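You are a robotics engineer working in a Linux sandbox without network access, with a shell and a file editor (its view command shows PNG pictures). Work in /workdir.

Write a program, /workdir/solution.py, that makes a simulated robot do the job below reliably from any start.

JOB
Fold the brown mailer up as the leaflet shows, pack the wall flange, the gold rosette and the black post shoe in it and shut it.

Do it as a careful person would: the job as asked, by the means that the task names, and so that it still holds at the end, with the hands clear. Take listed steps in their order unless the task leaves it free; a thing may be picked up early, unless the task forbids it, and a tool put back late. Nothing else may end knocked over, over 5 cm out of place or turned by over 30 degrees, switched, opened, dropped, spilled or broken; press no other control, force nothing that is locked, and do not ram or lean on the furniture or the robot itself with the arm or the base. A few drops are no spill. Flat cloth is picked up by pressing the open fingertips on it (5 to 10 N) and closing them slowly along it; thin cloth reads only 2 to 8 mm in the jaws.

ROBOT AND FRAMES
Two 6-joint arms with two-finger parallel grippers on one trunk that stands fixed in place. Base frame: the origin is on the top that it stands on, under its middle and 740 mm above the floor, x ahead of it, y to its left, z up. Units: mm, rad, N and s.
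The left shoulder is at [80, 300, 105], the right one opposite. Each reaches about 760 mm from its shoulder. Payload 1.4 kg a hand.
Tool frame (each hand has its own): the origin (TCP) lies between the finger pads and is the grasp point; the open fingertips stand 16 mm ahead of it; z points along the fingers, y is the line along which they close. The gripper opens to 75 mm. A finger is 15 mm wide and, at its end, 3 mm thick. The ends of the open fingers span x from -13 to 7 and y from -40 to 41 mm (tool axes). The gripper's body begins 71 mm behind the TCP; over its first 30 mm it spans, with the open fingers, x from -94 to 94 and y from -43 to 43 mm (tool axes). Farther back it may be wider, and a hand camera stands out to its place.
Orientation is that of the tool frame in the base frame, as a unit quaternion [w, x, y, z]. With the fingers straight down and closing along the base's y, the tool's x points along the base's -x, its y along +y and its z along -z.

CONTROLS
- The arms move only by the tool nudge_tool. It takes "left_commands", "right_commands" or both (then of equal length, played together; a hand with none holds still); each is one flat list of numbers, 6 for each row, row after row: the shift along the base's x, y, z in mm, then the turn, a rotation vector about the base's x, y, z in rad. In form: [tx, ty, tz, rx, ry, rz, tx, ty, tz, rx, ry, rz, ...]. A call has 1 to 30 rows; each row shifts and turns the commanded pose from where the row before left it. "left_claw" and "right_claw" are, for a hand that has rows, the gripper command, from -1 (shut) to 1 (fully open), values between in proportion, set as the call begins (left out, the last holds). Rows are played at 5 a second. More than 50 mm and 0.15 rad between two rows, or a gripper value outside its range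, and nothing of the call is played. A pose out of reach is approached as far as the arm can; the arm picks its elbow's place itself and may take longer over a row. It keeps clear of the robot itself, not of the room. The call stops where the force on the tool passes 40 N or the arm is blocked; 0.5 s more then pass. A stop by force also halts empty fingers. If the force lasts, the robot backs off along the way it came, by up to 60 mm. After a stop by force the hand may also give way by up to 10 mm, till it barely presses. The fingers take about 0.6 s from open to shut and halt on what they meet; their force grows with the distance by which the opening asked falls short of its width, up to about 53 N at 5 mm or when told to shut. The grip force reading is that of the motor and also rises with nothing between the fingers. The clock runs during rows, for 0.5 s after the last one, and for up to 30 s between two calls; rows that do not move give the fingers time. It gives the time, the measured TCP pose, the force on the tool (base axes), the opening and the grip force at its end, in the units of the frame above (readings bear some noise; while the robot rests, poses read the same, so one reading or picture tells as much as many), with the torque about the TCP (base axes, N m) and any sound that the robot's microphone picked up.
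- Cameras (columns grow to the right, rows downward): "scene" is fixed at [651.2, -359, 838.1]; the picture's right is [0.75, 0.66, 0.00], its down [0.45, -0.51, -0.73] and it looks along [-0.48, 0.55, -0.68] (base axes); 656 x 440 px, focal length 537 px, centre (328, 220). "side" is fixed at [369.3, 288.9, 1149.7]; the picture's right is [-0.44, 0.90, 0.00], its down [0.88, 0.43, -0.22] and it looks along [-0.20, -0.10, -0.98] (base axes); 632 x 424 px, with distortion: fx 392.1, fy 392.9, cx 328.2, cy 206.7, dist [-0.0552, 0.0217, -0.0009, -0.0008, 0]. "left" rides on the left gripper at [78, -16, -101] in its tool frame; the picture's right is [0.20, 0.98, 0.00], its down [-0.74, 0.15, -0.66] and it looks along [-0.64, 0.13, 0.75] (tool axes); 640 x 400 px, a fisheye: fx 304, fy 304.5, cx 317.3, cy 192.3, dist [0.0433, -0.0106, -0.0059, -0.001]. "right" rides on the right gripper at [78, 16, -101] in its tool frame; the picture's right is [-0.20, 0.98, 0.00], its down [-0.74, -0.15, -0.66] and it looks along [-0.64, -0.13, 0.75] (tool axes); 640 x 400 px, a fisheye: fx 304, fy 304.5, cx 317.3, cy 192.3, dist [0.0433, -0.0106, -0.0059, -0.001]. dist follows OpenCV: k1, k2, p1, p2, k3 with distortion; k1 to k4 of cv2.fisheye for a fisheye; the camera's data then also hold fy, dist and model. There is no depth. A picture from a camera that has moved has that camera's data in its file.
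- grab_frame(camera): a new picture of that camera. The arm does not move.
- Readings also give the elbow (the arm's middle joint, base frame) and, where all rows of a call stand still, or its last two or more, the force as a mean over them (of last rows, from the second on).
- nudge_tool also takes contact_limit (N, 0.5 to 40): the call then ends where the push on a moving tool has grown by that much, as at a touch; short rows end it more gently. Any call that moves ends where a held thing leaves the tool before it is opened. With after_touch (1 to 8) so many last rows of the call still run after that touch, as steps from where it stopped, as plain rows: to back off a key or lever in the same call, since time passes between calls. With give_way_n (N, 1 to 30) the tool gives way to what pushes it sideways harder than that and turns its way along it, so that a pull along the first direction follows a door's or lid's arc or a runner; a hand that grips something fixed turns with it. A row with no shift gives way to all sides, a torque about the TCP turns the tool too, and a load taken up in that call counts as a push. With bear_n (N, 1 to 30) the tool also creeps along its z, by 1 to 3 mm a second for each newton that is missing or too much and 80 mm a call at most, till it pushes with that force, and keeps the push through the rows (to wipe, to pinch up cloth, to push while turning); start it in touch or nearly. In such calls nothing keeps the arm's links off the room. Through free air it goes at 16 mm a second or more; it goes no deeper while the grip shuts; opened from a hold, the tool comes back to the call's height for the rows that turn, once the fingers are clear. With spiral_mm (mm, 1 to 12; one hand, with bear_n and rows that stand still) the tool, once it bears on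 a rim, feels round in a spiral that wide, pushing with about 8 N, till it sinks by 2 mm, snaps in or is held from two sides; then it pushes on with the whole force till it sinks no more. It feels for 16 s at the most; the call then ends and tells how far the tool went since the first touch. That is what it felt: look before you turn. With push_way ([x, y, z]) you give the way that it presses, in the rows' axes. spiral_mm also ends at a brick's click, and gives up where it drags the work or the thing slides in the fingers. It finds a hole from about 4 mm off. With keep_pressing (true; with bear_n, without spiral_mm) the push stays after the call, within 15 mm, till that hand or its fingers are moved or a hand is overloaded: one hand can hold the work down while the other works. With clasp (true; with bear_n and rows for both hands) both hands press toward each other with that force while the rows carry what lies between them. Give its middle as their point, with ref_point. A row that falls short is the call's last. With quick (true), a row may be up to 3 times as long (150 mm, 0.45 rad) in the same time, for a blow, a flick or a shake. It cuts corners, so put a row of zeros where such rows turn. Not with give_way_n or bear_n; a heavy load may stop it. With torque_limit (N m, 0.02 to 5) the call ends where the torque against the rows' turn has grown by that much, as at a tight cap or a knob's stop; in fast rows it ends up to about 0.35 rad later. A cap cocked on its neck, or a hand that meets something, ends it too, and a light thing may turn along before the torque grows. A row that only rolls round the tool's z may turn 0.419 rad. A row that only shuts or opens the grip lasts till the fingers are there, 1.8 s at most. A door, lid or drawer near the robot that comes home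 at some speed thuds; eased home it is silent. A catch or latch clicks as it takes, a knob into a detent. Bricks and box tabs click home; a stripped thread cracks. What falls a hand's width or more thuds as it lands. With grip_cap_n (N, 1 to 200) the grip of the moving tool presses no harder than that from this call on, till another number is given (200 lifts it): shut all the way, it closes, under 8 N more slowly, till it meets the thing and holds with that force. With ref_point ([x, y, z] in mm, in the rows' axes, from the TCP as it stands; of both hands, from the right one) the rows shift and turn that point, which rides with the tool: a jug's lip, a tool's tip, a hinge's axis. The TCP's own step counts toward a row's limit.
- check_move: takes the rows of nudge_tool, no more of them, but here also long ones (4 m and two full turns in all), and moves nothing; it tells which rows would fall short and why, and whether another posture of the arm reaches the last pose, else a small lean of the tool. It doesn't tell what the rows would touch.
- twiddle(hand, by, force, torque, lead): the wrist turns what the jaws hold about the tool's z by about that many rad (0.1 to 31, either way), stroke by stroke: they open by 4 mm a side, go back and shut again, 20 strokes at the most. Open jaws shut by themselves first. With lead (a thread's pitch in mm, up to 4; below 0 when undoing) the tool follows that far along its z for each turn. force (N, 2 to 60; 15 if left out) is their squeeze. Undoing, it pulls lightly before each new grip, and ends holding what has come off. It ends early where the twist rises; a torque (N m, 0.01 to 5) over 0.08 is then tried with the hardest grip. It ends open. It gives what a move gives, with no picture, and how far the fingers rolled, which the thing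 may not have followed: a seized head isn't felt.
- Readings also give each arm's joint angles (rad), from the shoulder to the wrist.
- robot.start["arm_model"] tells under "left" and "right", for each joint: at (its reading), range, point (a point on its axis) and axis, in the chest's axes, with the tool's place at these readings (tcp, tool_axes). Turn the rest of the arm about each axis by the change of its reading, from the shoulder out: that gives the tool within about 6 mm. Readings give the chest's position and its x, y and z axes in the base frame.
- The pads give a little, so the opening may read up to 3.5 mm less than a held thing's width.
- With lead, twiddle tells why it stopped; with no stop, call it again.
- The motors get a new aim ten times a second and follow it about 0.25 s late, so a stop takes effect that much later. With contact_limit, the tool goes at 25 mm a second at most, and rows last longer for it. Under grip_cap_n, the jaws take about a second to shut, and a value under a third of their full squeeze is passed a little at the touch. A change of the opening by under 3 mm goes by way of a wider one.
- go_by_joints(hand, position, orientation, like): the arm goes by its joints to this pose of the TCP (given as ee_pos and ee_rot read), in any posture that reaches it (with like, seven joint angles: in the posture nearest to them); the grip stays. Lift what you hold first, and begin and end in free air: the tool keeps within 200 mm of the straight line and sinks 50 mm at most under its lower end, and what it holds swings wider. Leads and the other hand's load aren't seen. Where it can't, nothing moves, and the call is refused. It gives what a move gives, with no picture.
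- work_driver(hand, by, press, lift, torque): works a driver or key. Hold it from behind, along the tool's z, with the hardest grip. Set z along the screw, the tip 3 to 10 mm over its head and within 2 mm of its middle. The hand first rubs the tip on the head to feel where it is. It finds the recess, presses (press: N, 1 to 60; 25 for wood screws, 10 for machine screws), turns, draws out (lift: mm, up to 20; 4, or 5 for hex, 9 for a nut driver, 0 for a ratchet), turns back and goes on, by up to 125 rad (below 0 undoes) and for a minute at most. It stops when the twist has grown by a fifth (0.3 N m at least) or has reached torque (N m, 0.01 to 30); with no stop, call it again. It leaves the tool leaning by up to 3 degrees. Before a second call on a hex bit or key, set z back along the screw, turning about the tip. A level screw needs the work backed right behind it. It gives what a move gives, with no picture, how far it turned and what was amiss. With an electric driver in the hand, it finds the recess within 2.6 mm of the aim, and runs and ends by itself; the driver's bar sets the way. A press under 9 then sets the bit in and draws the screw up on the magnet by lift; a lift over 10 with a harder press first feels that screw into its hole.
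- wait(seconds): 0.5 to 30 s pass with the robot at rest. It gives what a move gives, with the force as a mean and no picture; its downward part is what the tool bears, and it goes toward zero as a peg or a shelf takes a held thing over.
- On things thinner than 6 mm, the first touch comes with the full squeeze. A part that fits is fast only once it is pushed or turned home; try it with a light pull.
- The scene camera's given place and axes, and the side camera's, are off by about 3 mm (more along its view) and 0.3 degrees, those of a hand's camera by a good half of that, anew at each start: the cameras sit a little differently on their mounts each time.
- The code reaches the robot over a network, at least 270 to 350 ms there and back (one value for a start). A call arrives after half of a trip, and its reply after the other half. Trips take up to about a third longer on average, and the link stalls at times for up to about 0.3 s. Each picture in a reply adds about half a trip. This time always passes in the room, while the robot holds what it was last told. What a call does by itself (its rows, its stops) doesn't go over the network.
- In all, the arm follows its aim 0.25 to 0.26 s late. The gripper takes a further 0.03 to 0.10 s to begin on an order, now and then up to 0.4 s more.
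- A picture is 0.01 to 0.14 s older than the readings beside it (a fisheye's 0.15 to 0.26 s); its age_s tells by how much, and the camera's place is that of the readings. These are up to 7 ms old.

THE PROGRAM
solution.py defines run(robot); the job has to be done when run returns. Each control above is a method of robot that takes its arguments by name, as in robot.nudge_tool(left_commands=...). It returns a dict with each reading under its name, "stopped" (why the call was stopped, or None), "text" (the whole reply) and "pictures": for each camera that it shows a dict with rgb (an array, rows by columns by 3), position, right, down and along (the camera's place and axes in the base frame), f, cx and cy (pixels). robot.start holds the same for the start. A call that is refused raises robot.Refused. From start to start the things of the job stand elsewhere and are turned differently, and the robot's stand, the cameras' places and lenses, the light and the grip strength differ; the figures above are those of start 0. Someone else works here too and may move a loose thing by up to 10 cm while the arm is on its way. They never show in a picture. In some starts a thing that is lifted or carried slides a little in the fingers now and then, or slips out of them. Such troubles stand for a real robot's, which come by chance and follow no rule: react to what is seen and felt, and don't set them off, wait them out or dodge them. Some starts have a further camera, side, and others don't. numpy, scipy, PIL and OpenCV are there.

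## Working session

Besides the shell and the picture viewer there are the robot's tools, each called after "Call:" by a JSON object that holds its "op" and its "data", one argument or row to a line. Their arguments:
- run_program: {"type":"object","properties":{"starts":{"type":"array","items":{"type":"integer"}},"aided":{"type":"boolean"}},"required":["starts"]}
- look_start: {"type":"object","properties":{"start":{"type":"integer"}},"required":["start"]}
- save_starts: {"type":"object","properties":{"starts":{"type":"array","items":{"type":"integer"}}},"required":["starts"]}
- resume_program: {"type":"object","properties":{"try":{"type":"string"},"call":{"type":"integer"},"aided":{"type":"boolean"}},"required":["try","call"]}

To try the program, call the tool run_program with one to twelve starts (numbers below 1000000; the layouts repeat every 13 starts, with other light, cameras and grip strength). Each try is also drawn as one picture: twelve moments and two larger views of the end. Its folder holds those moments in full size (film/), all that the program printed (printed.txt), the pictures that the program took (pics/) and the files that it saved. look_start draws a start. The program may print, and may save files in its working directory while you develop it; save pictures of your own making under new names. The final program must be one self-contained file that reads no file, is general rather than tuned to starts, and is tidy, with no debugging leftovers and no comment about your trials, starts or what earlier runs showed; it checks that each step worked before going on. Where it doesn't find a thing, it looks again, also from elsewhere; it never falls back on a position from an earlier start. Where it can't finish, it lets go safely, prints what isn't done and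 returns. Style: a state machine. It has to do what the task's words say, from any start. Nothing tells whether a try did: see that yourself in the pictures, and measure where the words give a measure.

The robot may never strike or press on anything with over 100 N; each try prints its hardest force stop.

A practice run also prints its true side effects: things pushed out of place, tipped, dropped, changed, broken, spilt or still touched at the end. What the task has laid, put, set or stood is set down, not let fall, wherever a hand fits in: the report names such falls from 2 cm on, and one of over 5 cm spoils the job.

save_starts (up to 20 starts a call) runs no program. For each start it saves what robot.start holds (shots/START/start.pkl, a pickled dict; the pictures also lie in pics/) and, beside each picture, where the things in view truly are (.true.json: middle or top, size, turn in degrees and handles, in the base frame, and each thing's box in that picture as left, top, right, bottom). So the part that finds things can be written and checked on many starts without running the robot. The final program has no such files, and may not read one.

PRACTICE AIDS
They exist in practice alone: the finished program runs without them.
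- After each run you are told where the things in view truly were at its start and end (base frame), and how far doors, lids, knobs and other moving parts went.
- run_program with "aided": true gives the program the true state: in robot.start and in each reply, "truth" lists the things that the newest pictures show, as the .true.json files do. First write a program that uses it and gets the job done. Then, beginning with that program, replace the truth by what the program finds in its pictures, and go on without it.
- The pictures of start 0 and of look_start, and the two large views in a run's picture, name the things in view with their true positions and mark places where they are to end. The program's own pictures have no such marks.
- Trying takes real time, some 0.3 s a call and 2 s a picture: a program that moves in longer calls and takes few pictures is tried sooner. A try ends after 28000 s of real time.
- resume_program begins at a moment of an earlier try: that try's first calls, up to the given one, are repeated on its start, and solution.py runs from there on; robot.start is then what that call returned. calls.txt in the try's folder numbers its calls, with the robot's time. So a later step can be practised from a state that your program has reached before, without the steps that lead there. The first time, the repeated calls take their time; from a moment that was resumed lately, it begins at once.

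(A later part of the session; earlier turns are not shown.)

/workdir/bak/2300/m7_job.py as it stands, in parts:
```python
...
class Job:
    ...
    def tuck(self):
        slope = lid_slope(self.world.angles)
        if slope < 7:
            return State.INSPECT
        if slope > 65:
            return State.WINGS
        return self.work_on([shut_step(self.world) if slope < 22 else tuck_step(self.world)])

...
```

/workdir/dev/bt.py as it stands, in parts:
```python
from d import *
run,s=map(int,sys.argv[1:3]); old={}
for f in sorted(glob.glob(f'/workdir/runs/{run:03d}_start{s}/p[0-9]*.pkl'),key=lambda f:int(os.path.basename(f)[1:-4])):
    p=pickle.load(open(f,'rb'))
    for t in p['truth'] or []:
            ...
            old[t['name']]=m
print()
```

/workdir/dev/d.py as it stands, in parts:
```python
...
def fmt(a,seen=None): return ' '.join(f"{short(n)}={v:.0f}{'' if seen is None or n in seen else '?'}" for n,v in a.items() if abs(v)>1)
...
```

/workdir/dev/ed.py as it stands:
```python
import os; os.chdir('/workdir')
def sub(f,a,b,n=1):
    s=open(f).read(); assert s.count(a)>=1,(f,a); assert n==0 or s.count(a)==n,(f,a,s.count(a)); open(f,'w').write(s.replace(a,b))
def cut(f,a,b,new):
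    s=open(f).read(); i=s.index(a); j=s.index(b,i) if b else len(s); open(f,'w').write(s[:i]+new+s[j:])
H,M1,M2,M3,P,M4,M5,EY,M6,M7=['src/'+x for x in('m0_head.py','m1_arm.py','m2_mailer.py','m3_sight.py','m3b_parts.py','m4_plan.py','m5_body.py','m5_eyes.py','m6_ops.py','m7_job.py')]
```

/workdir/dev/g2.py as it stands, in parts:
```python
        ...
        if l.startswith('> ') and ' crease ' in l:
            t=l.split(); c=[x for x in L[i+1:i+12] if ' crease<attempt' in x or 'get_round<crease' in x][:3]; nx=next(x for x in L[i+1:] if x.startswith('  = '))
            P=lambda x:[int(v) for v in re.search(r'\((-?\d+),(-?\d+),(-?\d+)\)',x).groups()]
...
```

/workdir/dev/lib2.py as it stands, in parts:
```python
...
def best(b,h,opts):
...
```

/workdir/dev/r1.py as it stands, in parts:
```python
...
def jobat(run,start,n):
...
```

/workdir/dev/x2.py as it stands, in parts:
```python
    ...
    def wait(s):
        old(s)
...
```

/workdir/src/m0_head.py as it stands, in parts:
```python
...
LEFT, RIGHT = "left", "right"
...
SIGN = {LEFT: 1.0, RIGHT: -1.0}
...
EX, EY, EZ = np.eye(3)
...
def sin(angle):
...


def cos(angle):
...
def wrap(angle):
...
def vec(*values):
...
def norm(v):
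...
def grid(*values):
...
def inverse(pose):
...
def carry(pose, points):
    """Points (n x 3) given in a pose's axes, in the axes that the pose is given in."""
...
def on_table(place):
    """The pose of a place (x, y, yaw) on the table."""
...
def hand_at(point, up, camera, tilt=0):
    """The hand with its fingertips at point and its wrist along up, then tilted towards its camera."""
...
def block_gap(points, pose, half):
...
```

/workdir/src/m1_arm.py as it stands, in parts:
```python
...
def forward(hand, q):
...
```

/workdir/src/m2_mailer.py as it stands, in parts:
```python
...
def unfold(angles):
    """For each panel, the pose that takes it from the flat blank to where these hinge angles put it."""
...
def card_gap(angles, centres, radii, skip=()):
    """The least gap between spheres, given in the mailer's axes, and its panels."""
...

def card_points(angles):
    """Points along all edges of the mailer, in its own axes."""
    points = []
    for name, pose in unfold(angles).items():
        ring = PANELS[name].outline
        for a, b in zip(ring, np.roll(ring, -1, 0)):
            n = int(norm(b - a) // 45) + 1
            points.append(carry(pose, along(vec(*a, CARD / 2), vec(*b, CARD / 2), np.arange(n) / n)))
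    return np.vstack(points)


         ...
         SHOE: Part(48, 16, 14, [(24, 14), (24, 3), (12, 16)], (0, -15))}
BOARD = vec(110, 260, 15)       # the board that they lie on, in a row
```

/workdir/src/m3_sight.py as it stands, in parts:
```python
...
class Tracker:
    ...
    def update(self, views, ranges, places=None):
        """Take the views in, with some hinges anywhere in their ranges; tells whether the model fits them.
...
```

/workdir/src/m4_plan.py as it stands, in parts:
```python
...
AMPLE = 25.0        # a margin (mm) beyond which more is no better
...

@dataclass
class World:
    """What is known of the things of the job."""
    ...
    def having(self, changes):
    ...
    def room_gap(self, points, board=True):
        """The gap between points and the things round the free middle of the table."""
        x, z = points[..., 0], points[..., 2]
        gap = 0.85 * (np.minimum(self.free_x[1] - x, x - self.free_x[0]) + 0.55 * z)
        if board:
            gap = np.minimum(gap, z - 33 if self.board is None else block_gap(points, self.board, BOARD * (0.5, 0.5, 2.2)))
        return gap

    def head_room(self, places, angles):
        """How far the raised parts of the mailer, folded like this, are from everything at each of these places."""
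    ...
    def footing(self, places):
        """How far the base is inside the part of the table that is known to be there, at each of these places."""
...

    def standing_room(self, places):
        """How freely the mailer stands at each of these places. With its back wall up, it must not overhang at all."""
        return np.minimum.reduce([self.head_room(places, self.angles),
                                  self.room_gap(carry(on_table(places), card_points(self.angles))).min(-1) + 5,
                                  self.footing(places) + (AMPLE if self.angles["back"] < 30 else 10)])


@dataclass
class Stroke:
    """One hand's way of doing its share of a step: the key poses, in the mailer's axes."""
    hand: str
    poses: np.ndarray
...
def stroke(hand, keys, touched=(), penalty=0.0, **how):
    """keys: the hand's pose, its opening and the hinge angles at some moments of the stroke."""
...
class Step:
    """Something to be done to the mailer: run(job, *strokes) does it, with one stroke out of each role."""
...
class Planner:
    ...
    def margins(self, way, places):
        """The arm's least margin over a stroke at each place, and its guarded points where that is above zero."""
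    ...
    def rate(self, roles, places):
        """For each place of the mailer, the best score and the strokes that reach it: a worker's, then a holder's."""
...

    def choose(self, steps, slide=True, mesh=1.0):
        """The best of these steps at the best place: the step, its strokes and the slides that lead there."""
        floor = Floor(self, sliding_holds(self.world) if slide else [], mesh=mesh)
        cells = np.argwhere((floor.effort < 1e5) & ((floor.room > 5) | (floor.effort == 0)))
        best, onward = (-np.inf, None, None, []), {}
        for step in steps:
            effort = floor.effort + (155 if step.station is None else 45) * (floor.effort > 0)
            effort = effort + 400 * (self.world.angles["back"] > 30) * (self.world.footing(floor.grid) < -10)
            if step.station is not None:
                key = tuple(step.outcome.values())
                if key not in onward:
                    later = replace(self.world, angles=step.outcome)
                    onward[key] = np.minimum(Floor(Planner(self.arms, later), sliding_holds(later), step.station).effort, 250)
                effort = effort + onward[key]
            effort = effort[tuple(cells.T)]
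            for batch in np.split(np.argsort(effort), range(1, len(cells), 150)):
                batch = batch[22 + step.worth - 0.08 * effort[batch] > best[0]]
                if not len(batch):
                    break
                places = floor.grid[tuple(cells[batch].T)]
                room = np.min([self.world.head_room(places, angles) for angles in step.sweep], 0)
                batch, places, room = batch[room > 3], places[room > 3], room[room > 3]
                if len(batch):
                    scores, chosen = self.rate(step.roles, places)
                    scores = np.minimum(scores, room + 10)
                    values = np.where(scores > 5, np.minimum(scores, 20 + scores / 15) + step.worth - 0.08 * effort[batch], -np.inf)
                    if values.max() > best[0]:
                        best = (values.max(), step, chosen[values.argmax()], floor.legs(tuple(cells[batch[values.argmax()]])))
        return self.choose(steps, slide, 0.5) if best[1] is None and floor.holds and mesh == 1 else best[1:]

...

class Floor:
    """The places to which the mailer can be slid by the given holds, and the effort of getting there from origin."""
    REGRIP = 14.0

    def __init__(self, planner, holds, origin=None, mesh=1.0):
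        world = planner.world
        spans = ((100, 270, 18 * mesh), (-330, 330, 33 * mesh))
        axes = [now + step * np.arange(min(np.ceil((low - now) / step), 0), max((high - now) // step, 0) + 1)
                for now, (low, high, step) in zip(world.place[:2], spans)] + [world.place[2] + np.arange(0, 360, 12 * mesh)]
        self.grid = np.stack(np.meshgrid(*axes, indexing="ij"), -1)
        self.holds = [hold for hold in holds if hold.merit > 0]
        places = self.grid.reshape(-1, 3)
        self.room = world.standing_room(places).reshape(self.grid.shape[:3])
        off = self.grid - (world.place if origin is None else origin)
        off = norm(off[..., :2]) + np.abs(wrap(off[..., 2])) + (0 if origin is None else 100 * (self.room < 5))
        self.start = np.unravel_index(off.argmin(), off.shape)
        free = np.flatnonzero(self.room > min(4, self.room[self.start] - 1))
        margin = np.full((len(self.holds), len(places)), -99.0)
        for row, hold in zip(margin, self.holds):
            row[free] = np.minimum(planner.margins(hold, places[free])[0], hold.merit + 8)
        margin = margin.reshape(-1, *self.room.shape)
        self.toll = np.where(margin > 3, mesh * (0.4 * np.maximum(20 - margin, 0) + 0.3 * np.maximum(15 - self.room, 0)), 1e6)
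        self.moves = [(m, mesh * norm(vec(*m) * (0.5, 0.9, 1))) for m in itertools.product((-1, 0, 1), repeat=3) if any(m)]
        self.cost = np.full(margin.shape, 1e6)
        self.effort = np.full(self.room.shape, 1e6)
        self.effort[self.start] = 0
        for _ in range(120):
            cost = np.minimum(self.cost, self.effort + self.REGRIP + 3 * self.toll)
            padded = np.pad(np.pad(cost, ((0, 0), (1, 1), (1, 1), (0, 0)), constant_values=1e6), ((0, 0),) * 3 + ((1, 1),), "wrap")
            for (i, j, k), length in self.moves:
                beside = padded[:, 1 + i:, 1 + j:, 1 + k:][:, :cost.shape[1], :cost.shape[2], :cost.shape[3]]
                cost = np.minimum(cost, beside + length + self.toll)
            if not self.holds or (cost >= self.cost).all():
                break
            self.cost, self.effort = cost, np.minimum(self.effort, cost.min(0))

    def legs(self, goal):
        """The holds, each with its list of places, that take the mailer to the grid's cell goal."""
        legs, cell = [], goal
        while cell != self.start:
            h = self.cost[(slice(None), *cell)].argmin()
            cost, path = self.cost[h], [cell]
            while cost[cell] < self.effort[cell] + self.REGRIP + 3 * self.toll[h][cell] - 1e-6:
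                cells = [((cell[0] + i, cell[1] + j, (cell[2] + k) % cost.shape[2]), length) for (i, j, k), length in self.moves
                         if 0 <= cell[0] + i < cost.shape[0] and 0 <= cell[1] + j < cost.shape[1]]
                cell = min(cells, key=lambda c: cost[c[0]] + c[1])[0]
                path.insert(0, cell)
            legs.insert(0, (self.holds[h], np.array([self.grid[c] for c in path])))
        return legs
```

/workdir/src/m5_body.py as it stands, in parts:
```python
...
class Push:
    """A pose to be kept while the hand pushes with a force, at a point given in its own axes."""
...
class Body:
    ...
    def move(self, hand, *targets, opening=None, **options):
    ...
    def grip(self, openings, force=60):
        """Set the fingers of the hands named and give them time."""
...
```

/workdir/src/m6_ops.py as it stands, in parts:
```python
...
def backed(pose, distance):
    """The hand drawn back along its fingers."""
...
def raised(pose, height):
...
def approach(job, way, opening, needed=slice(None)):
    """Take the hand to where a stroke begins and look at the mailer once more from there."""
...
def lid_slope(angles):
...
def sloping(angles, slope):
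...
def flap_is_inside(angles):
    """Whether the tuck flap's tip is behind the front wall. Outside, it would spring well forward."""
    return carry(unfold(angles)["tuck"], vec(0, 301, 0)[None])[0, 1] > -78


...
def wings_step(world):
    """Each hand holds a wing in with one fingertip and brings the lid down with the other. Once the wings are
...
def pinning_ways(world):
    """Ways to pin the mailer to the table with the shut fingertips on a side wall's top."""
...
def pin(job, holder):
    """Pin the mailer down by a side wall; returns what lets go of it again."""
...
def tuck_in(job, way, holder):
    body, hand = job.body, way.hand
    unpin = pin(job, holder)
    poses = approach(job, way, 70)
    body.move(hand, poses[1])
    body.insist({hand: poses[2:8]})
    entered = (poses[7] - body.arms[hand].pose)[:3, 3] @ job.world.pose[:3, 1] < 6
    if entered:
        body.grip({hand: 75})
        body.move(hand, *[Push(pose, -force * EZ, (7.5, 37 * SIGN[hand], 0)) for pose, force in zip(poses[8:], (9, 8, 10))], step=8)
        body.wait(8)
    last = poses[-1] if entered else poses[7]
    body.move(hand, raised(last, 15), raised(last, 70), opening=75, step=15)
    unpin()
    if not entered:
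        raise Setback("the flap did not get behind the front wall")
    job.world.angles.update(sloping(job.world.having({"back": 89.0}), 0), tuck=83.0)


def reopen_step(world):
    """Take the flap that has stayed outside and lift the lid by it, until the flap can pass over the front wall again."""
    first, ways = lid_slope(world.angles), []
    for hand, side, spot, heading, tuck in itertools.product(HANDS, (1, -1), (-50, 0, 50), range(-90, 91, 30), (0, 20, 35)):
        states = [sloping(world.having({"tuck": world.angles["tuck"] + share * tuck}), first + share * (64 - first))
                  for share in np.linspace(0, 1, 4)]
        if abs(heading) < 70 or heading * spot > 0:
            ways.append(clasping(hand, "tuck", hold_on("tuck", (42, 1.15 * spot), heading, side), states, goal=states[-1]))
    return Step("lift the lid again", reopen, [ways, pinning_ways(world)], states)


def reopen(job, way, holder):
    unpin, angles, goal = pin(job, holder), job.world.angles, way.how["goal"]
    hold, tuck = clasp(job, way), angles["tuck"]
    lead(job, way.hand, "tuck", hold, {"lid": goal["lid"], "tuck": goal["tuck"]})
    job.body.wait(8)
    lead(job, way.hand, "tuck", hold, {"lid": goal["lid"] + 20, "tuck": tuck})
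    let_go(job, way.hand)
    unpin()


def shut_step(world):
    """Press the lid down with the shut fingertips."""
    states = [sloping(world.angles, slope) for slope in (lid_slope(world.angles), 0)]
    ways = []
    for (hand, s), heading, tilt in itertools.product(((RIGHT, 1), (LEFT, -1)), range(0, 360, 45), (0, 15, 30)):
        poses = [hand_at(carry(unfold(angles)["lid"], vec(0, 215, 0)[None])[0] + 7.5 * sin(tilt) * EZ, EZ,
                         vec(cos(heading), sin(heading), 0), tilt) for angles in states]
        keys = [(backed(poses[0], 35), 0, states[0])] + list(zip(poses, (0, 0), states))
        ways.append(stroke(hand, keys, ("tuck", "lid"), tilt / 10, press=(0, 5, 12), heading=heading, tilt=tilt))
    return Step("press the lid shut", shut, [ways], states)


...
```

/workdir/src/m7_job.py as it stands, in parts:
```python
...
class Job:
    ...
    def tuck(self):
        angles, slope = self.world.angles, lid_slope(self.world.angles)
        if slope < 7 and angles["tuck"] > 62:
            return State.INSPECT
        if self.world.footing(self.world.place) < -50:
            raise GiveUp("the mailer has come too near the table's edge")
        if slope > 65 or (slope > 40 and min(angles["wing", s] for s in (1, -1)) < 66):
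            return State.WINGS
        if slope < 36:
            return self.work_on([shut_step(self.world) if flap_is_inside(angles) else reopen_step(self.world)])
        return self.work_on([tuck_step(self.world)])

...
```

```bash
cd /workdir; grep -vE 'travel<|  u |take_hold|release|let_go' runs/085_start14301/log.txt | cut -c1-230 | sed 's/ u([^)]*)//g; s/<attempt//; s/ tilt 0//'
```

```text
## 749 LID_FLAPS t1503 wall0 cpu1
> 749 overbend 9 left m25 Lw tilt=40 skew=15 [-109.   67.  152.] | right m7  [95. 10. 44.]
  . 757 hold_down<overbend R (88,4,38.7)(97,4,38.6) F(0,2,7) w9.3 g36 
  . 761 overbend L (-85,36,149.5)(-57,79,159.3) F(-1,-1,-1) w52.1 g1 
  . 762 overbend L (-79,38,149.9)(-49,79,159.7) F(-1,1,0) w52.0 g0 
  . 763 overbend L (-76,37,148.5)(-46,78,159.3) F(-2,-0,1) w52.1 g0 
  . 765 overbend L (-156,49,150.4)(-130,93,160.5) F(1,-1,0) w51.9 g0 
  = 776 t1552 look (208,-12,-93) err -7,3,-0.6  front=89 back=84 tuck=55? Rw=53 Lw=65
> 776 overbend 11 right m25 Rw tilt=40 skew=15 [109.  69. 152.] | left m9  [-95.  10.  44.]
  . 784 hold_down<overbend L (-98,8,39.9)(-89,8,39.9) F(0,1,8) w9.1 g39 
  . 789 overbend R (56,80,153.9)(83,37,145.5) F(2,-3,-1) w51.9 g1 
  . 790 overbend R (48,80,154.3)(78,39,145.7) F(1,-1,-1) w51.9 g1 
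  . 791 overbend R (46,81,155.9)(76,39,146.6) F(0,-0,-1) w51.9 g0 
  . 793 overbend R (129,93,156.1)(155,49,147.1) F(-0,-0,0) w52.0 g0 
  = 803 t1601 look (208,-13,-92) err -6,4,0.5  front=89 back=84 tuck=54 Rw=65 Lw=65
## 803 WINGS t1601 wall127 cpu10
> 803 bring 21 right m20 Rw tilt=40 skew=25 [100.  72. 162.] | left m20 Lw tilt=40 skew=25 [-100.   72.  162.]
  . 812 attempt<work_on L (-115,49,153.8)(-88,93,172.7) F(-1,1,0) w55.0 g0 R (86,94,171.9)(113,50,153.9) F(0,2,1) w55.0 g0 
  . 813 attempt<work_on L (-81,43,152.9)(-54,87,171.6) F(-1,2,0) w55.0 g0 R (53,86,170.9)(81,42,153.2) F(1,0,-0) w55.0 g0 
  T 815 in front=91? back=84? lid=-0 tuck=53 Rw=108 Lw=103 [214. -16. -93.]
  . 816 attempt<work_on L (-80,30,148.9)(-54,71,174.6) F(-2,2,0) w55.0 g0 R (52,71,172.3)(79,31,147.4) F(1,2,0) w54.9 g0 
  T 818 2.1 front=91? back=84? lid=7 tuck=53 Rw=109 Lw=104 [213. -16. -92.]
  . 819 attempt<work_on L (-79,18,141.9)(-53,54,173.9) F(-2,-2,1) w54.9 g1 R (52,54,171.5)(79,17,140.2) F(2,3,2) w54.9 g1 
  T 821 2.2 front=91? back=84? lid=12 tuck=53 Rw=110 Lw=105 [208. -16. -93.]
  . 822 attempt<work_on L (-79,8,135.0)(-54,38,172.8) F(-1,1,2) w54.9 g0 R (53,38,169.6)(79,7,132.3) F(1,2,2) w54.9 g0 
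  T 824 3.1 front=91? back=84? lid=16 tuck=53 Rw=111 Lw=106 [208. -16. -93.]
  . 825 attempt<work_on L (-81,-1,124.2)(-56,23,166.6) F(-1,3,3) w54.9 g1 R (53,23,163.8)(79,-1,121.7) F(-0,-0,2) w54.9 g1 
  T 827 3.2 front=91? back=84? lid=24 tuck=53 Rw=111 Lw=105 [208. -16. -93.]
  . 828 attempt<work_on L (-82,-5,110.8)(-58,12,156.7) F(-2,1,1) w54.8 g0 R (56,11,156.2)(81,-6,110.1) F(0,1,2) w55.2 g1 
  T 830 4.1 front=91? back=84? lid=33 tuck=53 Rw=109 Lw=103 [208. -16. -93.]
  . 831 attempt<work_on L (-85,-10,98.4)(-61,0,146.7) F(-0,1,2) w54.8 g0 R (59,-0,146.1)(83,-10,97.8) F(1,1,3) w54.8 g0 
  T 833 4.2 front=91? back=84? lid=42 tuck=53 Rw=106 Lw=99 [208. -16. -93.]
  . 834 attempt<work_on L (-97,-2,96.2)(-61,-7,137.3) F(2,-0,-0) w54.8 g0 R (58,-8,137.6)(94,-3,96.1) F(0,2,1) w54.8 g1 
  T 836 5.1 front=91? back=84? lid=50 tuck=53 Rw=88 Lw=88 [208. -16. -93.]
  . 837 attempt<work_on L (-99,-1,89.2)(-58,-16,122.1) F(-0,1,2) w54.8 g0 R (56,-16,122.1)(98,-1,88.5) F(-0,1,0) w55.1 g1 
  T 839 6.1 front=91? back=84? lid=61 tuck=53 Rw=89 Lw=89 [208. -16. -93.]
  . 840 attempt<work_on L (-174,22,126.3)(-132,28,161.2) F(1,2,2) w54.8 g0 R (132,27,159.0)(174,21,124.3) F(-0,1,0) w55.1 g0 
  = 847 t1652 look (201,-14,-93) err -7,2,0.3  front=91 back=89 lid=40 tuck=53 Rw=89 Lw=89
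## 847 TUCK t1652 wall194 cpu16
> 847 tuck_in 25 right m24 spot=15 lean=35 [  9. -24. 169.] | left m21 s=-1 lean=40 tilt=0 [-94. -20.  76.]
  . 853 pin<tuck_in L (-94,-20,74.6)(-94,-20,74.6) F(-1,1,4) w0.0 g42 
  . 854 pin<tuck_in L (-96,-22,71.7)(-96,-22,71.7) F(-1,-0,16) w0.0 g42 
  . 858 tuck_in R (8,-59,174.6)(9,10,163.6) F(-1,1,2) w69.9 g0 
  T 860  front=91 back=89 lid=39 tuck=53 Rw=88 Lw=88 [208. -16. -93.]
  . 861 tuck_in R (9,-58,144.7)(10,12,148.2) F(-0,-0,1) w69.9 g0 
  T 863  front=91 back=89 lid=40 tuck=72 Rw=88 Lw=88 [208. -16. -93.]
  . 864 tuck_in R (10,-55,139.5)(9,15,144.1) F(-0,-1,2) w70.0 g0 
  T 866  front=91 back=89? lid=41 tuck=77 Rw=88 Lw=88 [208. -16. -93.]
  . 867 tuck_in R (8,-43,127.5)(7,28,126.8) F(2,-3,1) w70.2 g1 
  T 869  front=91 back=88 lid=46 tuck=91 Rw=88 Lw=88 [208. -16. -93.]
  . 870 tuck_in R (8,-39,121.8)(8,31,121.0) F(0,-3,2) w70.2 g1 
  T 872  front=91 back=87 lid=49 tuck=97 Rw=88 Lw=88 [208. -16. -93.]
  . 873 tuck_in R (8,-37,121.0)(8,33,120.5) F(2,-4,1) w70.2 g1 
  T 875  front=91 back=87 lid=49 tuck=99 Rw=88 Lw=88 [208. -16. -93.]
  . 876 tuck_in R (8,-35,104.7)(9,35,105.7) F(-1,-0,2) w70.2 g1 
  T 878  front=91 back=86 lid=57 tuck=108 Rw=88 Lw=88 [209. -16. -93.]
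  . 879 tuck_in R (9,-36,104.2)(9,34,105.9) F(-1,-2,2) w70.1 g1 
  T 881  front=91 back=86 lid=57 tuck=107 Rw=88 Lw=88 [209. -16. -93.]
  . 882 tuck_in R (9,-39,94.2)(9,31,99.7) F(-1,-2,4) w70.2 g2 
  T 884  front=91 back=86 lid=63 tuck=108 Rw=89 Lw=89 [209. -16. -93.]
  . 885 tuck_in R (8,-39,92.7)(9,30,98.9) F(-0,0,3) w70.2 g2 
  T 887  front=91 back=86 lid=64 tuck=108 Rw=89 Lw=89 [209. -16. -93.]
  . 888 tuck_in R (8,-41,92.8)(8,29,99.0) F(-1,-0,3) w70.3 g2 
  T 890  front=91 back=86 lid=64 tuck=108 Rw=89 Lw=89 [209. -16. -93.]
  . 891 tuck_in R (7,-44,89.2)(7,26,97.9) F(-0,0,4) w70.3 g2 
  T 893  front=91 back=86 lid=66 tuck=106 Rw=89 Lw=89 [209. -16. -93.]
  . 894 tuck_in R (7,-47,89.9)(7,23,99.1) F(-1,-0,4) w70.4 g3 
  T 896  front=91 back=86 lid=66 tuck=103 Rw=89 Lw=89 [209. -16. -93.]
  . 897 tuck_in R (7,-48,89.9)(7,22,98.8) F(-0,1,6) w70.5 g4 
  T 899  front=91 back=86 lid=66 tuck=102 Rw=89 Lw=89 [209. -16. -93.]
  . 900 tuck_in R (6,-50,87.6)(7,19,94.4) F(0,3,6) w70.0 g2 
  T 902  front=91 back=86 lid=72 tuck=101 Rw=89 Lw=89 [209. -16. -93.]
  . 903 tuck_in R (7,-52,84.3)(7,17,90.3) F(-1,2,4) w70.0 g1 
  T 905  front=91 back=86 lid=78 tuck=98 Rw=89 Lw=89 [209. -16. -93.]
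  . 906 tuck_in R (7,-53,84.4)(7,17,90.3) F(-1,3,3) w70.0 g2 
  T 908  front=91 back=86 lid=78 tuck=98 Rw=89 Lw=89 [209. -17. -93.]
  . 909 tuck_in R (7,-57,83.9)(7,18,89.7) F(-2,2,3) w75.2 g0 
  T 911  front=91 back=86? lid=79 tuck=97 Rw=89 Lw=89 [208. -17. -93.]
  . 912 tuck_in R (19,-88,72.5)(21,-12,74.4) F(2,1,10) w75.2 g0 
  T 914  front=90 back=86? lid=92 tuck=87 Rw=89 Lw=89 [207. -17. -93.]
  . 916 tuck_in R (10,-93,147.9)(11,-17,148.3) F(0,1,-1) w75.2 g0 
  T 918  front=90 back=90 lid=92 tuck=87 Rw=89 Lw=89 [207. -17. -93.]
  . 919 tuck_in L (-128,-21,117.5)(-128,-21,117.5) F(1,0,-1) w0.0 g42 
  T 921  front=90 back=90? lid=92 tuck=87 Rw=89 Lw=89 [207. -17. -93.]
  = 928 t1739 look (199,-14,-93)   front=91 back=89 lid=92 tuck=83/87! Rw=89 Lw=88
## 928 INSPECT t1739 wall311 cpu21
  = 938 t1762 look (200,-14,-94)   front=89 back=90 lid=87/92! tuck=83/87! Rw=89 Lw=88
!! 940 The mailer is folded, packed and shut.
END 940 DONE t1770 wall333 cpu23 setbacks 0 rss318
```

```bash
cd /workdir; cat > dev/e1.py <<'EOF'
from ed import *
cut(M6,'    entered = (poses[7]','def shut_step','''    body.grip({hand: 75})
    body.move(hand, *[Push(pose, -force * EZ, (7.5, 37 * SIGN[hand], 0)) for pose, force in zip(poses[8:], (9, 8, 10))], step=8)
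    body.wait(8)
    body.move(hand, raised(poses[-1], 15), raised(poses[-1], 70), step=15)
    unpin()
    job.world.angles.update(sloping(job.world.having({"back": 89.0}), 0), tuck=83.0)


def reopen_step(world):
    """Put the shut fingers under a flap that has stayed outside, and lift the lid until the flap can pass over the front wall."""
    states, ways = [sloping(world.angles, slope) for slope in np.linspace(lid_slope(world.angles), 58, 4)], []
    for (hand, s), lean, tilt, out in itertools.product(((RIGHT, 1), (LEFT, -1)), (45, 55), (0, 20, 40), (14, 24, 34)):
        up = vec(s * sin(lean), 0, cos(lean))
        poses = [hand_at(carry(unfold(angles)["tuck"], vec(s * 82, 237 + out, 0)[None])[0] - 22 * up - 8 * EZ, up, -EY, tilt)
                 for angles in states]
        keys = [(backed(raised(poses[0], -8), away), 0, states[0]) for away in (60, 0)]
        keys += [(pose, 0, angles) for pose, angles in zip(poses[1:], states[1:])]
        keys.append((backed(raised(poses[-1], -12), 60), 0, states[-1]))
        ways.append(stroke(hand, keys, ("tuck",), out / 5 + (55 - lean) / 4, lean=lean, tilt=tilt, out=out))
    return Step("lift the lid again", reopen, [ways, pinning_ways(world)], states)


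def reopen(job, way, holder):
    body, hand, unpin = job.body, way.hand, pin(job, holder)
    poses = approach(job, way, 0)
    body.move(hand, *poses[1:-1], step=12)
    body.wait(5)
    body.move(hand, raised(poses[-2], -12), poses[-1], step=20)
    unpin()
    job.world.angles.update(sloping(job.world.angles, 46))


''')
sub(M7,'''        if slope < 7 and angles["tuck"] > 62:
''','''        if slope < 7:
''')
sub(M6,'''    """Whether the tuck flap's tip is behind the front wall. Outside, it would spring well forward."""
    return carry(''','''    """Whether the tuck flap's tip is behind the front wall. Outside, it and the lid would spring well away from it."""
    return lid_slope(angles) < 13 or carry(''')
EOF
./R dev/e1.py; cat dev/r1.py; cat > dev/t9.py <<'EOF'
from r1 import *
j=jobat(84,14301,895); w=j.world
for x in (170,215):
  for sl,tk in((32,41),(24,50),(16,54)):
    w.place[0]=x; w.angles.update(sloping(w.angles,sl),tuck=tk)
    st=reopen_step(w); sc,ch=j.body.planner.rate(st.roles,w.place[None]); print(x,sl,sc,[round(y.merit) for y in st.roles[0][:18]],ch[0] and [(c.hand,c.how) for c in ch[0]])
j=jobat(82,14301,814); w=j.world; print(w.place,fmt(w.angles))
step,ways,legs=j.body.planner.choose([wings_step(w)]); print(step and step.name,[(l[0].hand,l[0].poses[1][:3,3],l[1][-1]) for l in legs])
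EOF
./R dev/t9.py
```

```text
"""replay of a tracker update of a run"""
import sys; sys.path.insert(0,'/workdir/dev')
import os; os.environ['OMP_NUM_THREADS']='1'
cwd=os.getcwd(); os.chdir('/tmp')
import h3
from d import *
import d
os.chdir(cwd)
def jobat(run,start,n):
    D=f'/workdir/runs/{run:03d}_start{start}'; k=max(x for x in (int(os.path.basename(f)[1:-4]) for f in glob.glob(D+'/j*.pkl')) if x<=n)
    return pickle.load(open(f'{D}/j{k:03d}.pkl','rb')),D
def pic(j,D,n):
    p=pickle.load(open(f'{D}/p{n:03d}.pkl','rb'))
    for h,a in armsof(p['read']).items(): j.body.arms[h].q=a.q; j.body.arms[h].opening=a.opening
    v=View(j.eyes.cameras[p['cam']],p['pic'],j.body.arms); v.rgb=p['pic']['rgb']; v.n=n; v.truth=p['truth']; return v
def upd(run,start,n,count,s=''):
    """job as before update n, its last count views, ranges, true world"""
    j,D=jobat(run,start,n); st,cov,ranges,_=pickle.load(open(f'{D}/u{n:03d}{s}.pkl','rb')); T=j.eyes.tracker; T.state=st; T.covariance=cov
    N=[k for k in range(n+1) if os.path.exists(f'{D}/p{k:03d}.pkl')][-count:]; V=[pic(j,D,k) for k in N]; t=World(); seen=set()
    for v in V: seen|=note(t,v.truth or [])
    return j,V,ranges,t,seen
def show(j,V,cols=2,scale=.8,angles=None,out='/workdir/v/a.png'): sheet([draw(v,j.world.place,angles or j.world.angles,label=f'{v.n} {v.camera.name}') for v in V],cols,out,scale)Traceback (most recent call last):
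  File "/workdir/dev/t9.py", line 2, in <module>
    j=jobat(84,14301,895); w=j.world
                             ^^^^^^^
AttributeError: 'tuple' object has no attribute 'world'
```

```bash
cd /workdir; grep -E '^(>|##|!!|  =|  p )' runs/082_start14308/log.txt | cut -c1-170 | head -70; ./R dev/bt.py 82 14308 | head -20
```

```text
## 0 SURVEY t0 wall0 cpu1
  = 41 t52 survey (138,113,-99) err 2,4,0.7 
## 41 FIND_PARTS t52 wall51 cpu4
  p 43 scsi gold rosette [ 268.7 -202.    15. ] 0.65 err [2.7 5.  0. ]
  p 46 ri gold rosette [ 274.7 -195.4   15. ] 0.71 err [ 8.7 11.6  0. ]
  p 46 ri black post shoe [ 289.4 -111.4   15. ] 0.73 err [ 8.4 12.6  0. ]
  p 46 ri wall flange [ 259.4 -284.    15. ] 0.67 err [7.4 7.  0. ]
## 46 FLAPS t59 wall58 cpu5
> 46 prise 21 left m19 LBe roll=34 [-123.   86.    3.]
  = 64 t96 look (137,116,-100) err 2,6,-0.1  LBe=17
> 64 crease 17 left m15 LBe first=53 last=108 [-134.   86.   10.]
  = 85 t132 look (132,111,-100) err 0,6,-0.3  LBe=58
> 85 slide left LBe (132,210,-124)
  = 98 t158 look (131,206,-123) err -0,5,-0.2  LBe=61
> 98 slide left LBe (132,243,176)
  = 111 t182 look (135,242,176) err -1,5,0.4  LBe=62
> 111 slide right LBe (222,243,92)
  = 126 t211 look (224,250,92) err 3,6,0.3  LBe=60
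> 126 prise 27 left m24 front roll=46 [-78. -93.   3.]
  = 145 t251 look (219,249,92) err -3,5,0.2  front=24 LBe=59
> 145 slide right LBe (183,117,140)
  = 160 t286 look (182,118,140) err -2,4,0.8  front=24? LBe=60
> 160 crease 20 left m18 front first=50 last=108 [-45. -99.  15.]
  = 177 t319 look (184,117,140) err -0,6,0.5  front=61 LBe=61
> 177 slide left front (184,150,80)
  = 192 t351 look (183,151,80) err -0,6,0.4  front=61 LBe=60
> 192 slide right front (184,-15,68)
  = 208 t379 look (185,-10,68) err -1,6,0.2  front=63 LBe=61
> 208 crease 21 left m18 front first=89 last=156 [ 78. -81.  38.]
  = 236 t430 look (184,-7,68) err -0,6,-0.2  front=89 RFe=-22 LFe=-25 LBe=60
> 236 slide left front (202,-7,68)
  = 251 t463 look (201,-4,68) err 1,7,0.6  front=89 RFe=-24 LFe=-22 LBe=60
> 251 slide left front (201,-37,56)
  = 266 t489 look (201,-32,56) err -0,7,-0.1  front=89 RFe=-18 LFe=-24? LBe=60?
> 266 prise 18 left m20 RBe roll=40 [123.  86.   3.]
  = 284 t529 look (202,-28,56) err -0,7,-0.0  front=88 RFe=-17 RBe=18 LFe=-23? LBe=60?
> 284 crease 13 left m16 LBe first=86 last=152 [-112.   86.   21.]
!! 287 Setback in folding up the front wall and the back ears: the stroke is out of reach.
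  = 293 t546 look (200,-28,56) err -2,7,-0.0  front=87 RFe=-17 RBe=18 LFe=-24? LBe=62?
> 293 slide left front (200,5,68)
  = 306 t573 look (204,-1,68) err -0,7,-0.0  front=88 RFe=-16 RBe=20 LFe=-23? LBe=61
> 306 slide left front (186,65,44)
  = 321 t599 look (198,58,45) err -0,6,0.0  front=89 RFe=-16 RBe=21 LFe=-23? LBe=58
> 321 crease 17 left m15 RBe first=57 last=108 [131.  85.  12.]
  = 348 t646 look (197,60,47) err -2,8,0.6  front=88 RFe=-17 RBe=61 LFe=-21 LBe=60
> 348 crease 18 left m16 RBe first=61 last=152 [107.  86.  25.]
  = 370 t688 look (202,64,47) err -2,9,0.7  front=88 RFe=-17 RBe=89 LFe=-22? LBe=60
> 370 slide left RBe (130,64,-85)
  = 385 t728 look (132,77,-84) err -1,7,0.6  front=84 RFe=-20? RBe=91? LFe=-23/-51! LBe=61/48!
> 385 crease 11 right m10 LBe first=97 last=152 [-114.   86.   20.]
  = 403 t764 look (138,90,-85) err -0,10,0.4  front=82 RFe=-17 RBe=89 LFe=-23? LBe=90?
## 403 BACK_WALL t764 wall901 cpu94
> 403 slide left RBe (192,222,-37)
  = 419 t794 look (163,200,-33) err -0,6,0.1  front=71 RFe=-16 RBe=81 LFe=-22? LBe=89
## 419 FLAPS t794 wall945 cpu100
> 419 slide left RBe (127,68,-81)
  = 432 t830 look (128,71,-80) err 0,5,0.7  front=77 RFe=-18? RBe=84? LFe=-26/-44! LBe=89
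> 432 crease 15 left m15 front first=91 last=156 [-45. -69.  44.]
  = 448 t866 look (129,72,-80) err -1,5,0.6  front=93 RFe=-27? RBe=85? LFe=-21/-52! LBe=89
## 448 BACK_WALL t866 wall1045 cpu112
> 448 raise_back_wall 9 left m9 RBe lean=44 swing=60 up=35 [95. 89. 32.]
!! 451 Setback in raising the back wall: the stroke is out of reach.
  = 458 t882 look (130,72,-80) err -0,5,0.6  front=94 RFe=-30? RBe=85? LFe=-29/-52! LBe=89
> 458 slide right front (112,72,-74)
  = 472 t934 look (121,74,-76) err 3,5,0.3  front=94 RFe=-19 RBe=85 LFe=-29? LBe=89?
> 472 raise_back_wall 11 left m10 RBe lean=44 swing=60 up=35 [95. 89. 33.]
!! 476 Setback in raising the back wall: the stroke is out of reach.
  = 482 t948 look (119,75,-76) err 1,6,0.2  front=95 RFe=-19 RBe=85 LFe=-38/-52! LBe=90
> 482 slide left RBe (173,-57,68)
  = 496 t1008 look (174,-43,68) err 1,6,0.5  front=84 RFe=-20 RBe=90 LFe=-40/-61! LBe=92?
220 osette [ 4. -2.]; 220 t shoe [ 7. -2.]; 229  board [ 6. -3.]; 381 flange [  4. -87.]; 381 osette [-28. -87.]; 381 t shoe [-60. -85.]; 385  board [-28. -86.]; 493 flange [  8. -29.]; 493 osette [  8. -29.]; 493 t shoe [  8. -28.]; 493  board [  8. -29.]; 515 flange [  9. -14.]; 515 osette [ 16. -13.]; 515 t shoe [ 23. -12.]; 520  board [ 16. -13.]; 926 flange [ 11. -25.]; 926 osette [  9. -25.]; 926 t shoe [  6. -26.]; 973  board [  9. -25.]; 1039 t shoe [5. 3.]; 1070 t shoe [ 4. -1.]; 
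```

```bash
cd /workdir; sed -i 's/^j=jobat(84,14301,895);/j=jobat(84,14301,895)[0];/; s/^j=jobat(82,14301,814);/j=jobat(82,14301,814)[0];/' dev/t9.py; ./R dev/t9.py; cat dev/fake.py; grep -n "def block_gap" -A8 src/m0_head.py; grep -l "DONE" runs/*/log.txt | tr '\n' ' '; ls -d runs/*start8 runs/*start21 runs/*start10407 2>/dev/null | tr '\n' ' '
```

```text
170 32 [18.2] [-11, -4, -8, 4, 4, 15, 20, 18, 16, -6, 0, -1, 6, 14, 17, 22, 20, 18] [('right', {'lean': 45, 'tilt': 20, 'out': 34}), ('left', {'press': (0, 16), 's': -1, 'lean': 30, 'tilt': 0})]
170 24 [12.5] [-11, -10, -10, 1, 5, 13, 14, 18, 16, -3, -2, -4, 4, 15, 18, 22, 20, 18] [('left', {'lean': 45, 'tilt': 20, 'out': 34}), ('right', {'press': (0, 16), 's': 1, 'lean': 30, 'tilt': 0})]
170 16 [4.2] [-8, -10, -15, 1, -2, -4, 0, 5, 13, -2, -7, -11, 2, -3, -1, 2, 7, 18] [('left', {'lean': 55, 'tilt': 20, 'out': 14}), ('right', {'press': (0, 16), 's': 1, 'lean': 30, 'tilt': 0})]
215 32 [23.1] [-11, -4, -8, 4, 4, 15, 20, 18, 16, -6, 0, -1, 6, 14, 17, 22, 20, 18] [('left', {'lean': 45, 'tilt': 40, 'out': 14}), ('right', {'press': (0, 16), 's': 1, 'lean': 30, 'tilt': 0})]
215 24 [20.8] [-11, -10, -10, 1, 5, 13, 14, 18, 16, -3, -2, -4, 4, 15, 18, 22, 20, 18] [('left', {'lean': 45, 'tilt': 40, 'out': 24}), ('right', {'press': (0, 16), 's': 1, 'lean': 30, 'tilt': 0})]
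215 16 [8.7] [-8, -10, -15, 1, -2, -4, 0, 5, 13, -2, -7, -11, 2, -3, -1, 2, 7, 18] [('left', {'lean': 45, 'tilt': 40, 'out': 34}), ('right', {'press': (0, 16), 's': 1, 'lean': 30, 'tilt': 0})]
[100.2  -8.1 -94.4] front=92 back=92 lid=8 tuck=53 RFe=90 RBe=90 Rw=53 Ro=90 Rt=89 Ri=90 LFe=90 LBe=90 Lw=57 Lo=90 Lt=91 Li=88
bring the wings in []
"""offline run of the state machine on a perfect kinematic robot"""
from d import *
import d
START=pickle.load(open('/workdir/shots/0/start.pkl','rb'))
class Robot:
    class Refused(Exception): pass
    def __init__(s):
        s.start=START; s.T={}; s.w={h:75. for h in HANDS}; s.n=0; s.t=0
        for h in HANDS:
            w,x,y,z=START[h+'_ee_rot']; s.T[h]=frame(Rotation.from_quat([x,y,z,w]).as_matrix(),START[h+'_ee_pos'])
    def reply(s):
        r=dict(stopped=None,text='',heard='click click')
        for h in HANDS:
            x,y,z,w=Rotation.from_matrix(s.T[h][:3,:3]).as_quat(); r.update({h+'_ee_rot':[w,x,y,z],h+'_ee_pos':s.T[h][:3,3].copy(),h+'_gripper_width':s.w[h],h+'_ft_force':[0,0,0],h+'_grip_force':50,h+'_joint angles':np.insert(backward(h,s.T[h]@TCP_TO_TIPS)[0],2,0)})
        return r
    def wait(s,seconds): s.n+=1; s.t+=seconds+.4; return s.reply()
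    def check_move(s,**k): s.n+=1; s.t+=.4; return s.reply()
    def nudge_tool(s,**k):
        s.n+=1; f=sys._getframe(); L={}
        while f: L.setdefault(f.f_code.co_name,f.f_locals); f=f.f_back
        for h in HANDS:
            if h+'_commands' in k:
                R=np.reshape(k[h+'_commands'],(-1,6)); assert len(R)<=30 and norm(R[:,:3]).max()<50 and norm(R[:,3:]).max()<.15
                for r in R: s.T[h]=frame(Rotation.from_rotvec(r[3:]).as_matrix()@s.T[h][:3,:3],s.T[h][:3,3]+r[:3])
            if h+'_claw' in k:
                s.w[h]=(k[h+'_claw']+1)*37.5
                if s.w[h]<1: s.w[h]=L['prise']['span'] if 'prise' in L else L['pinch']['thickness']-.7 if 'pinch' in L else PARTS[L['pick_up']['name']].width-1 if 'pick_up' in L else 9 if 'roll_in' in L else 2.3
        s.t+=.9+.2*len(R); return s.reply()
class FakeEyes(Eyes):
    def view(s,name): s.body.robot.t+=.6; v=View.__new__(View); v.camera=s.cameras[name]; v.q=v.camera.arm and v.camera.arm.q; return v
    def survey(s,with_hands):
        s.tracker=Tracker(s.world,list(s.cameras.values())); s.world.place=TRUE.place+DP
        for h in HANDS: s.body.park(h)
    def look(s,hands,ranges):
        if not s.view_of(hands[0],s.mailer_points()): print('[no vantage]',end='')
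    def confirm(s,h): pass
    def confirm_part(s,h,n): pass
    def find_parts(s,names): s.world.parts.update({n:TRUE.parts[n] for n in names})
    def sees_packed(s,h,n): return True
d.Eyes=FakeEyes; d.MOST_SETBACKS=0
def _rt(s,hand,goal,old=Planner.route):
    r=old(s,hand,goal); q=[s.arms[hand].q]+r; m=s.free_margin(hand,np.vstack([q[0]]+[along(a,b,np.arange(1,31)/30) for a,b in zip(q,q[1:])]))
    if m.min()<min(0,m[0]-4,m[-1]-4): print('[ROUTE',hand[0],f'{m[0]:.0f} {m.min():.0f} {m[-1]:.0f}]',end=' ')
    return r
Planner.route=_rt
class J(Job):
    def advance(s):
        old=s.state; super().advance()
        if s.state!=old: print('|',end=' '); pickle.dump((s.world,s.state,s.packed),open(f'/tmp/fk_{s.lay}_{s.state.name}.pkl','wb'))
    def attempt(s,run,ways,sweep=()):
        h=ways[0].how; p=s.body.planner; w=s.world
        if isinstance(run,partial): P=run.args[0][-1]; print(f"{ways[0].hand[0]}>({P[0]:.0f},{P[1]:.0f},{wrap(P[2]):.0f})",end=' ',flush=True)
        else: print(f"{run.__name__.replace('fold_','')[:6]}{short(h['name']) if 'name' in h else ''}:{''.join(x.hand[0] for x in ways)}{p.rate([[x] for x in ways],w.place[None])[0][0]:.0f}",end=' ',flush=True)
        super().attempt(run,ways,sweep)
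def go(lay,dp=(0,0,0),stop=None):
    global TRUE,DP
    TRUE=shot(lay)[0]; DP=vec(*dp)
    for k in range(3):
        if len(TRUE.parts)<3: TRUE.parts.update(shot(lay+13)[0].parts)
    r=Robot(); j=J(r); j.lay=lay; t=time.time(); print(lay,TRUE.place,end=' ')
    if os.environ.get('FROM'):
        j.advance(); w,j.state,j.packed=pickle.load(open(f"/tmp/fk_{lay}_{os.environ['FROM']}.pkl",'rb')); j.world.__dict__.update(w.__dict__)
    stop=stop or os.environ.get('TO')
    if stop:
        while j.state!=State[stop] and j.setbacks<1: j.advance()
    else: j.run()
    print(f'   calls {r.n} sim {r.t:.0f}s cpu {time.time()-t:.0f}s',flush=True); return j
if __name__=='__main__':
    for a in sys.argv[1:]: go(int(a))
144:def block_gap(points, pose, half):
145-    d = np.abs((points - pose[:3, 3]) @ pose[:3, :3]) - half
146-    return norm(np.maximum(d, 0)) + np.minimum(d.max(-1), 0)
runs/081_start26010/log.txt runs/081_start5203/log.txt runs/082_start14302/log.txt runs/082_start14303/log.txt runs/082_start14304/log.txt runs/082_start14305/log.txt runs/082_start14306/log.txt runs/082_start14307/log.txt runs/082_start14309/log.txt runs/082_start14311/log.txt runs/082_start14312/log.txt runs/085_start14301/log.txt runs/075_start8 runs/081_start10407 
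```

```bash
cd /workdir; cat > dev/e1.py <<'EOF'
from ed import *
cut(M4,'    def standing_room(self, places):','@dataclass\nclass Stroke','''    def standing_room(self, places):
        """How freely the mailer stands at each of these places. With its back wall up, it must not overhang at all."""
        poses = on_table(places)
        points = carry(poses, card_points(self.angles, 120))
        corners = carry(inverse(poses) @ self.board, grid((-0.5, 0.5), (-0.5, 0.5), [0.7]) * BOARD)
        board = np.minimum(block_gap(points, self.board, LADEN_BOARD).min(-1), card_gap(self.angles, corners, 0))
        return np.minimum.reduce([self.head_room(places, self.angles), self.room_gap(points, False).min(-1) + 5, board - 7,
                                  self.footing(places) + (AMPLE if self.angles["back"] < 30 else 10)])


''')
sub(M4,'block_gap(points, self.board, BOARD * (0.5, 0.5, 2.2))','block_gap(points, self.board, LADEN_BOARD)')
sub(M2,'''# the board that they lie on, in a row
''','''# the board that they lie on, in a row
LADEN_BOARD = BOARD * (0.5, 0.5, 2.2)       # how far it reaches from the middle of its underside, with the parts on it
''')
sub(M2,'def card_points(angles):','def card_points(angles, spacing=45):')
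sub(M2,'norm(b - a) // 45','norm(b - a) // spacing')
cut(M4,'class Floor:','    def legs(self, goal):','''class Floor:
    """The places to which the mailer can be slid by the given holds, and the effort of getting there from origin.

    The places are every cell, or every second one, of a lattice; the cells in between tell how freely the mailer passes."""
    REGRIP = 14.0
    SPACING = vec(9, 16.5, 6)

    def __init__(self, planner, holds, origin=None, stride=2):
        world, steps = planner.world, stride * self.SPACING
        axes = [now + step / stride * np.arange(stride * min(np.ceil((low - now) / step), 0), stride * max((high - now) // step, 0) + 1)
                for now, step, (low, high) in zip(world.place, steps, ((100, 270), (-330, 330)))]
        lattice = np.stack(np.meshgrid(*axes, world.place[2] + np.arange(0, 360, self.SPACING[2]), indexing="ij"), -1)
        room = np.array([world.standing_room(row.reshape(-1, 3)).reshape(row.shape[:2]) for row in lattice])
        self.grid, self.room = (values[::stride, ::stride, ::stride] for values in (lattice, room))
        self.holds = [hold for hold in holds if hold.merit > 0]
        off = self.grid - (world.place if origin is None else origin)
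        off = norm(off[..., :2]) + np.abs(wrap(off[..., 2])) + (0 if origin is None else 100 * (self.room < 5))
        self.start = np.unravel_index(off.argmin(), off.shape)
        least = min(4, self.room[self.start] - 1)
        places, free = self.grid.reshape(-1, 3), np.flatnonzero(self.room > least)
        margin = np.full((len(self.holds), len(places)), -99.0)
        for row, hold in zip(margin, self.holds):
            row[free] = np.minimum(planner.margins(hold, places[free])[0], hold.merit + 8)
        margin = margin.reshape(-1, *self.room.shape)
        self.toll = np.where(margin > 3, stride * (0.2 * np.maximum(20 - margin, 0) + 0.08 * np.maximum(15 - self.room, 0)), 1e6)
        self.moves = []     # the neighbour that a cell is reached from, and the effort of that for each cell
        for move in filter(any, itertools.product((-1, 0, 1), repeat=3)):
            midway = np.roll(room, -vec(*move).astype(int) * (stride // 2), (0, 1, 2))[::stride, ::stride, ::stride]
            length = norm(vec(*move) * (0.25, 0.45, 0.5)) + 0.08 * np.maximum(15 - midway, 0)
            self.moves.append((move, np.where(midway > least, stride * length, 1e6)))
        self.cost = np.full(margin.shape, 1e6)
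        self.effort = np.full(self.room.shape, 1e6)
        self.effort[self.start] = 0
        for _ in range(120):
            cost = np.minimum(self.cost, self.effort + self.REGRIP + 3 * self.toll)
            padded = np.pad(np.pad(cost, ((0, 0), (1, 1), (1, 1), (0, 0)), constant_values=1e6), ((0, 0),) * 3 + ((1, 1),), "wrap")
            arrival = np.full(cost.shape, 1e6)
            for (i, j, k), length in self.moves:
                beside = padded[:, 1 + i:, 1 + j:, 1 + k:][:, :cost.shape[1], :cost.shape[2], :cost.shape[3]]
                arrival = np.minimum(arrival, beside + length)
            cost = np.minimum(cost, arrival + self.toll)
            if not self.holds or (cost >= self.cost).all():
                break
            self.cost, self.effort = cost, np.minimum(self.effort, cost.min(0))

''')
sub(M4,'cost.shape[2]), length) for (i, j, k), length in self.moves','cost.shape[2]), length[cell]) for (i, j, k), length in self.moves')
sub(M4,'def choose(self, steps, slide=True, mesh=1.0):','def choose(self, steps, slide=True, stride=2):')
sub(M4,'if slide else [], mesh=mesh)','if slide else [], stride=stride)')
sub(M4,'self.choose(steps, slide, 0.5) if best[1] is None and floor.holds and mesh == 1','self.choose(steps, slide, 1) if best[1] is None and floor.holds and stride > 1')
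EOF
./R dev/e1.py; (timeout 500 ./R dev/fake.py 8 > /tmp/f8.txt 2>&1 &  timeout 500 ./R dev/fake.py 11 > /tmp/f11.txt 2>&1; wait); cat /tmp/f8.txt /tmp/f11.txt
```

```text
8 [ 136.  109. -100.] | | priseLBe:l21 creaseLBe:l17 l>(154,307,-172) prisefront:l27 l>(154,274,176) r>(190,142,140) creasefront:l19 l>(154,142,68) r>(172,109,-28) creasefront:l21 priseRBe:l18 l>(190,43,32) creaseRBe:l20 l>(118,76,-88) creaseLBe:r11 | Setback in raising the back wall: there is no way to raise the back wall.
Stopped: too much went wrong in raising the back wall. Not done: raising the back wall; sliding the mailer to where both hands reach it; folding in the front ears; rolling in the side walls; packing the parts; folding the tuck flap and the wings; bringing the wings in; shutting the lid; checking that the mailer stays shut
   calls 175 sim 414s cpu 86s
11 [140.  79. -74.] | | priseRBe:l27 creaseRBe:r15 r>(158,145,-38) prisefront:l27 r>(158,112,-38) creasefront:r15 r>(176,-20,58) creasefront:l20 creaseRBe:r18 l>(248,145,94) priseLBe:l27 creaseLBe:r15 l>(194,112,154) creaseLBe:l19 | l>(176,211,-158) raise_LBe:l11 | l>(194,46,-110) | l>(194,46,-122) front_LFe:lr22 front_LFe:lr13 l>(194,13,-110) front_RFe:rl21 front_RFe:rl12 priseLi:l19 l>(194,178,-74) priseRi:l20 | l>(212,112,-74) roll_i:rl6 l>(212,-20,-98) roll_i:lr15 | | pack:r17 pack:r20 pack:r19 | lid_fltuck:lr19 l>(230,46,-86) lid_flRw:rl10 l>(212,-20,-86) lid_flLw:lr10 overbeLw:lr10 overbeRw:rl10 | bring_Rw:rl18 | tuck_i:rl25 | | The mailer is folded, packed and shut.
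   calls 610 sim 1369s cpu 210s
```

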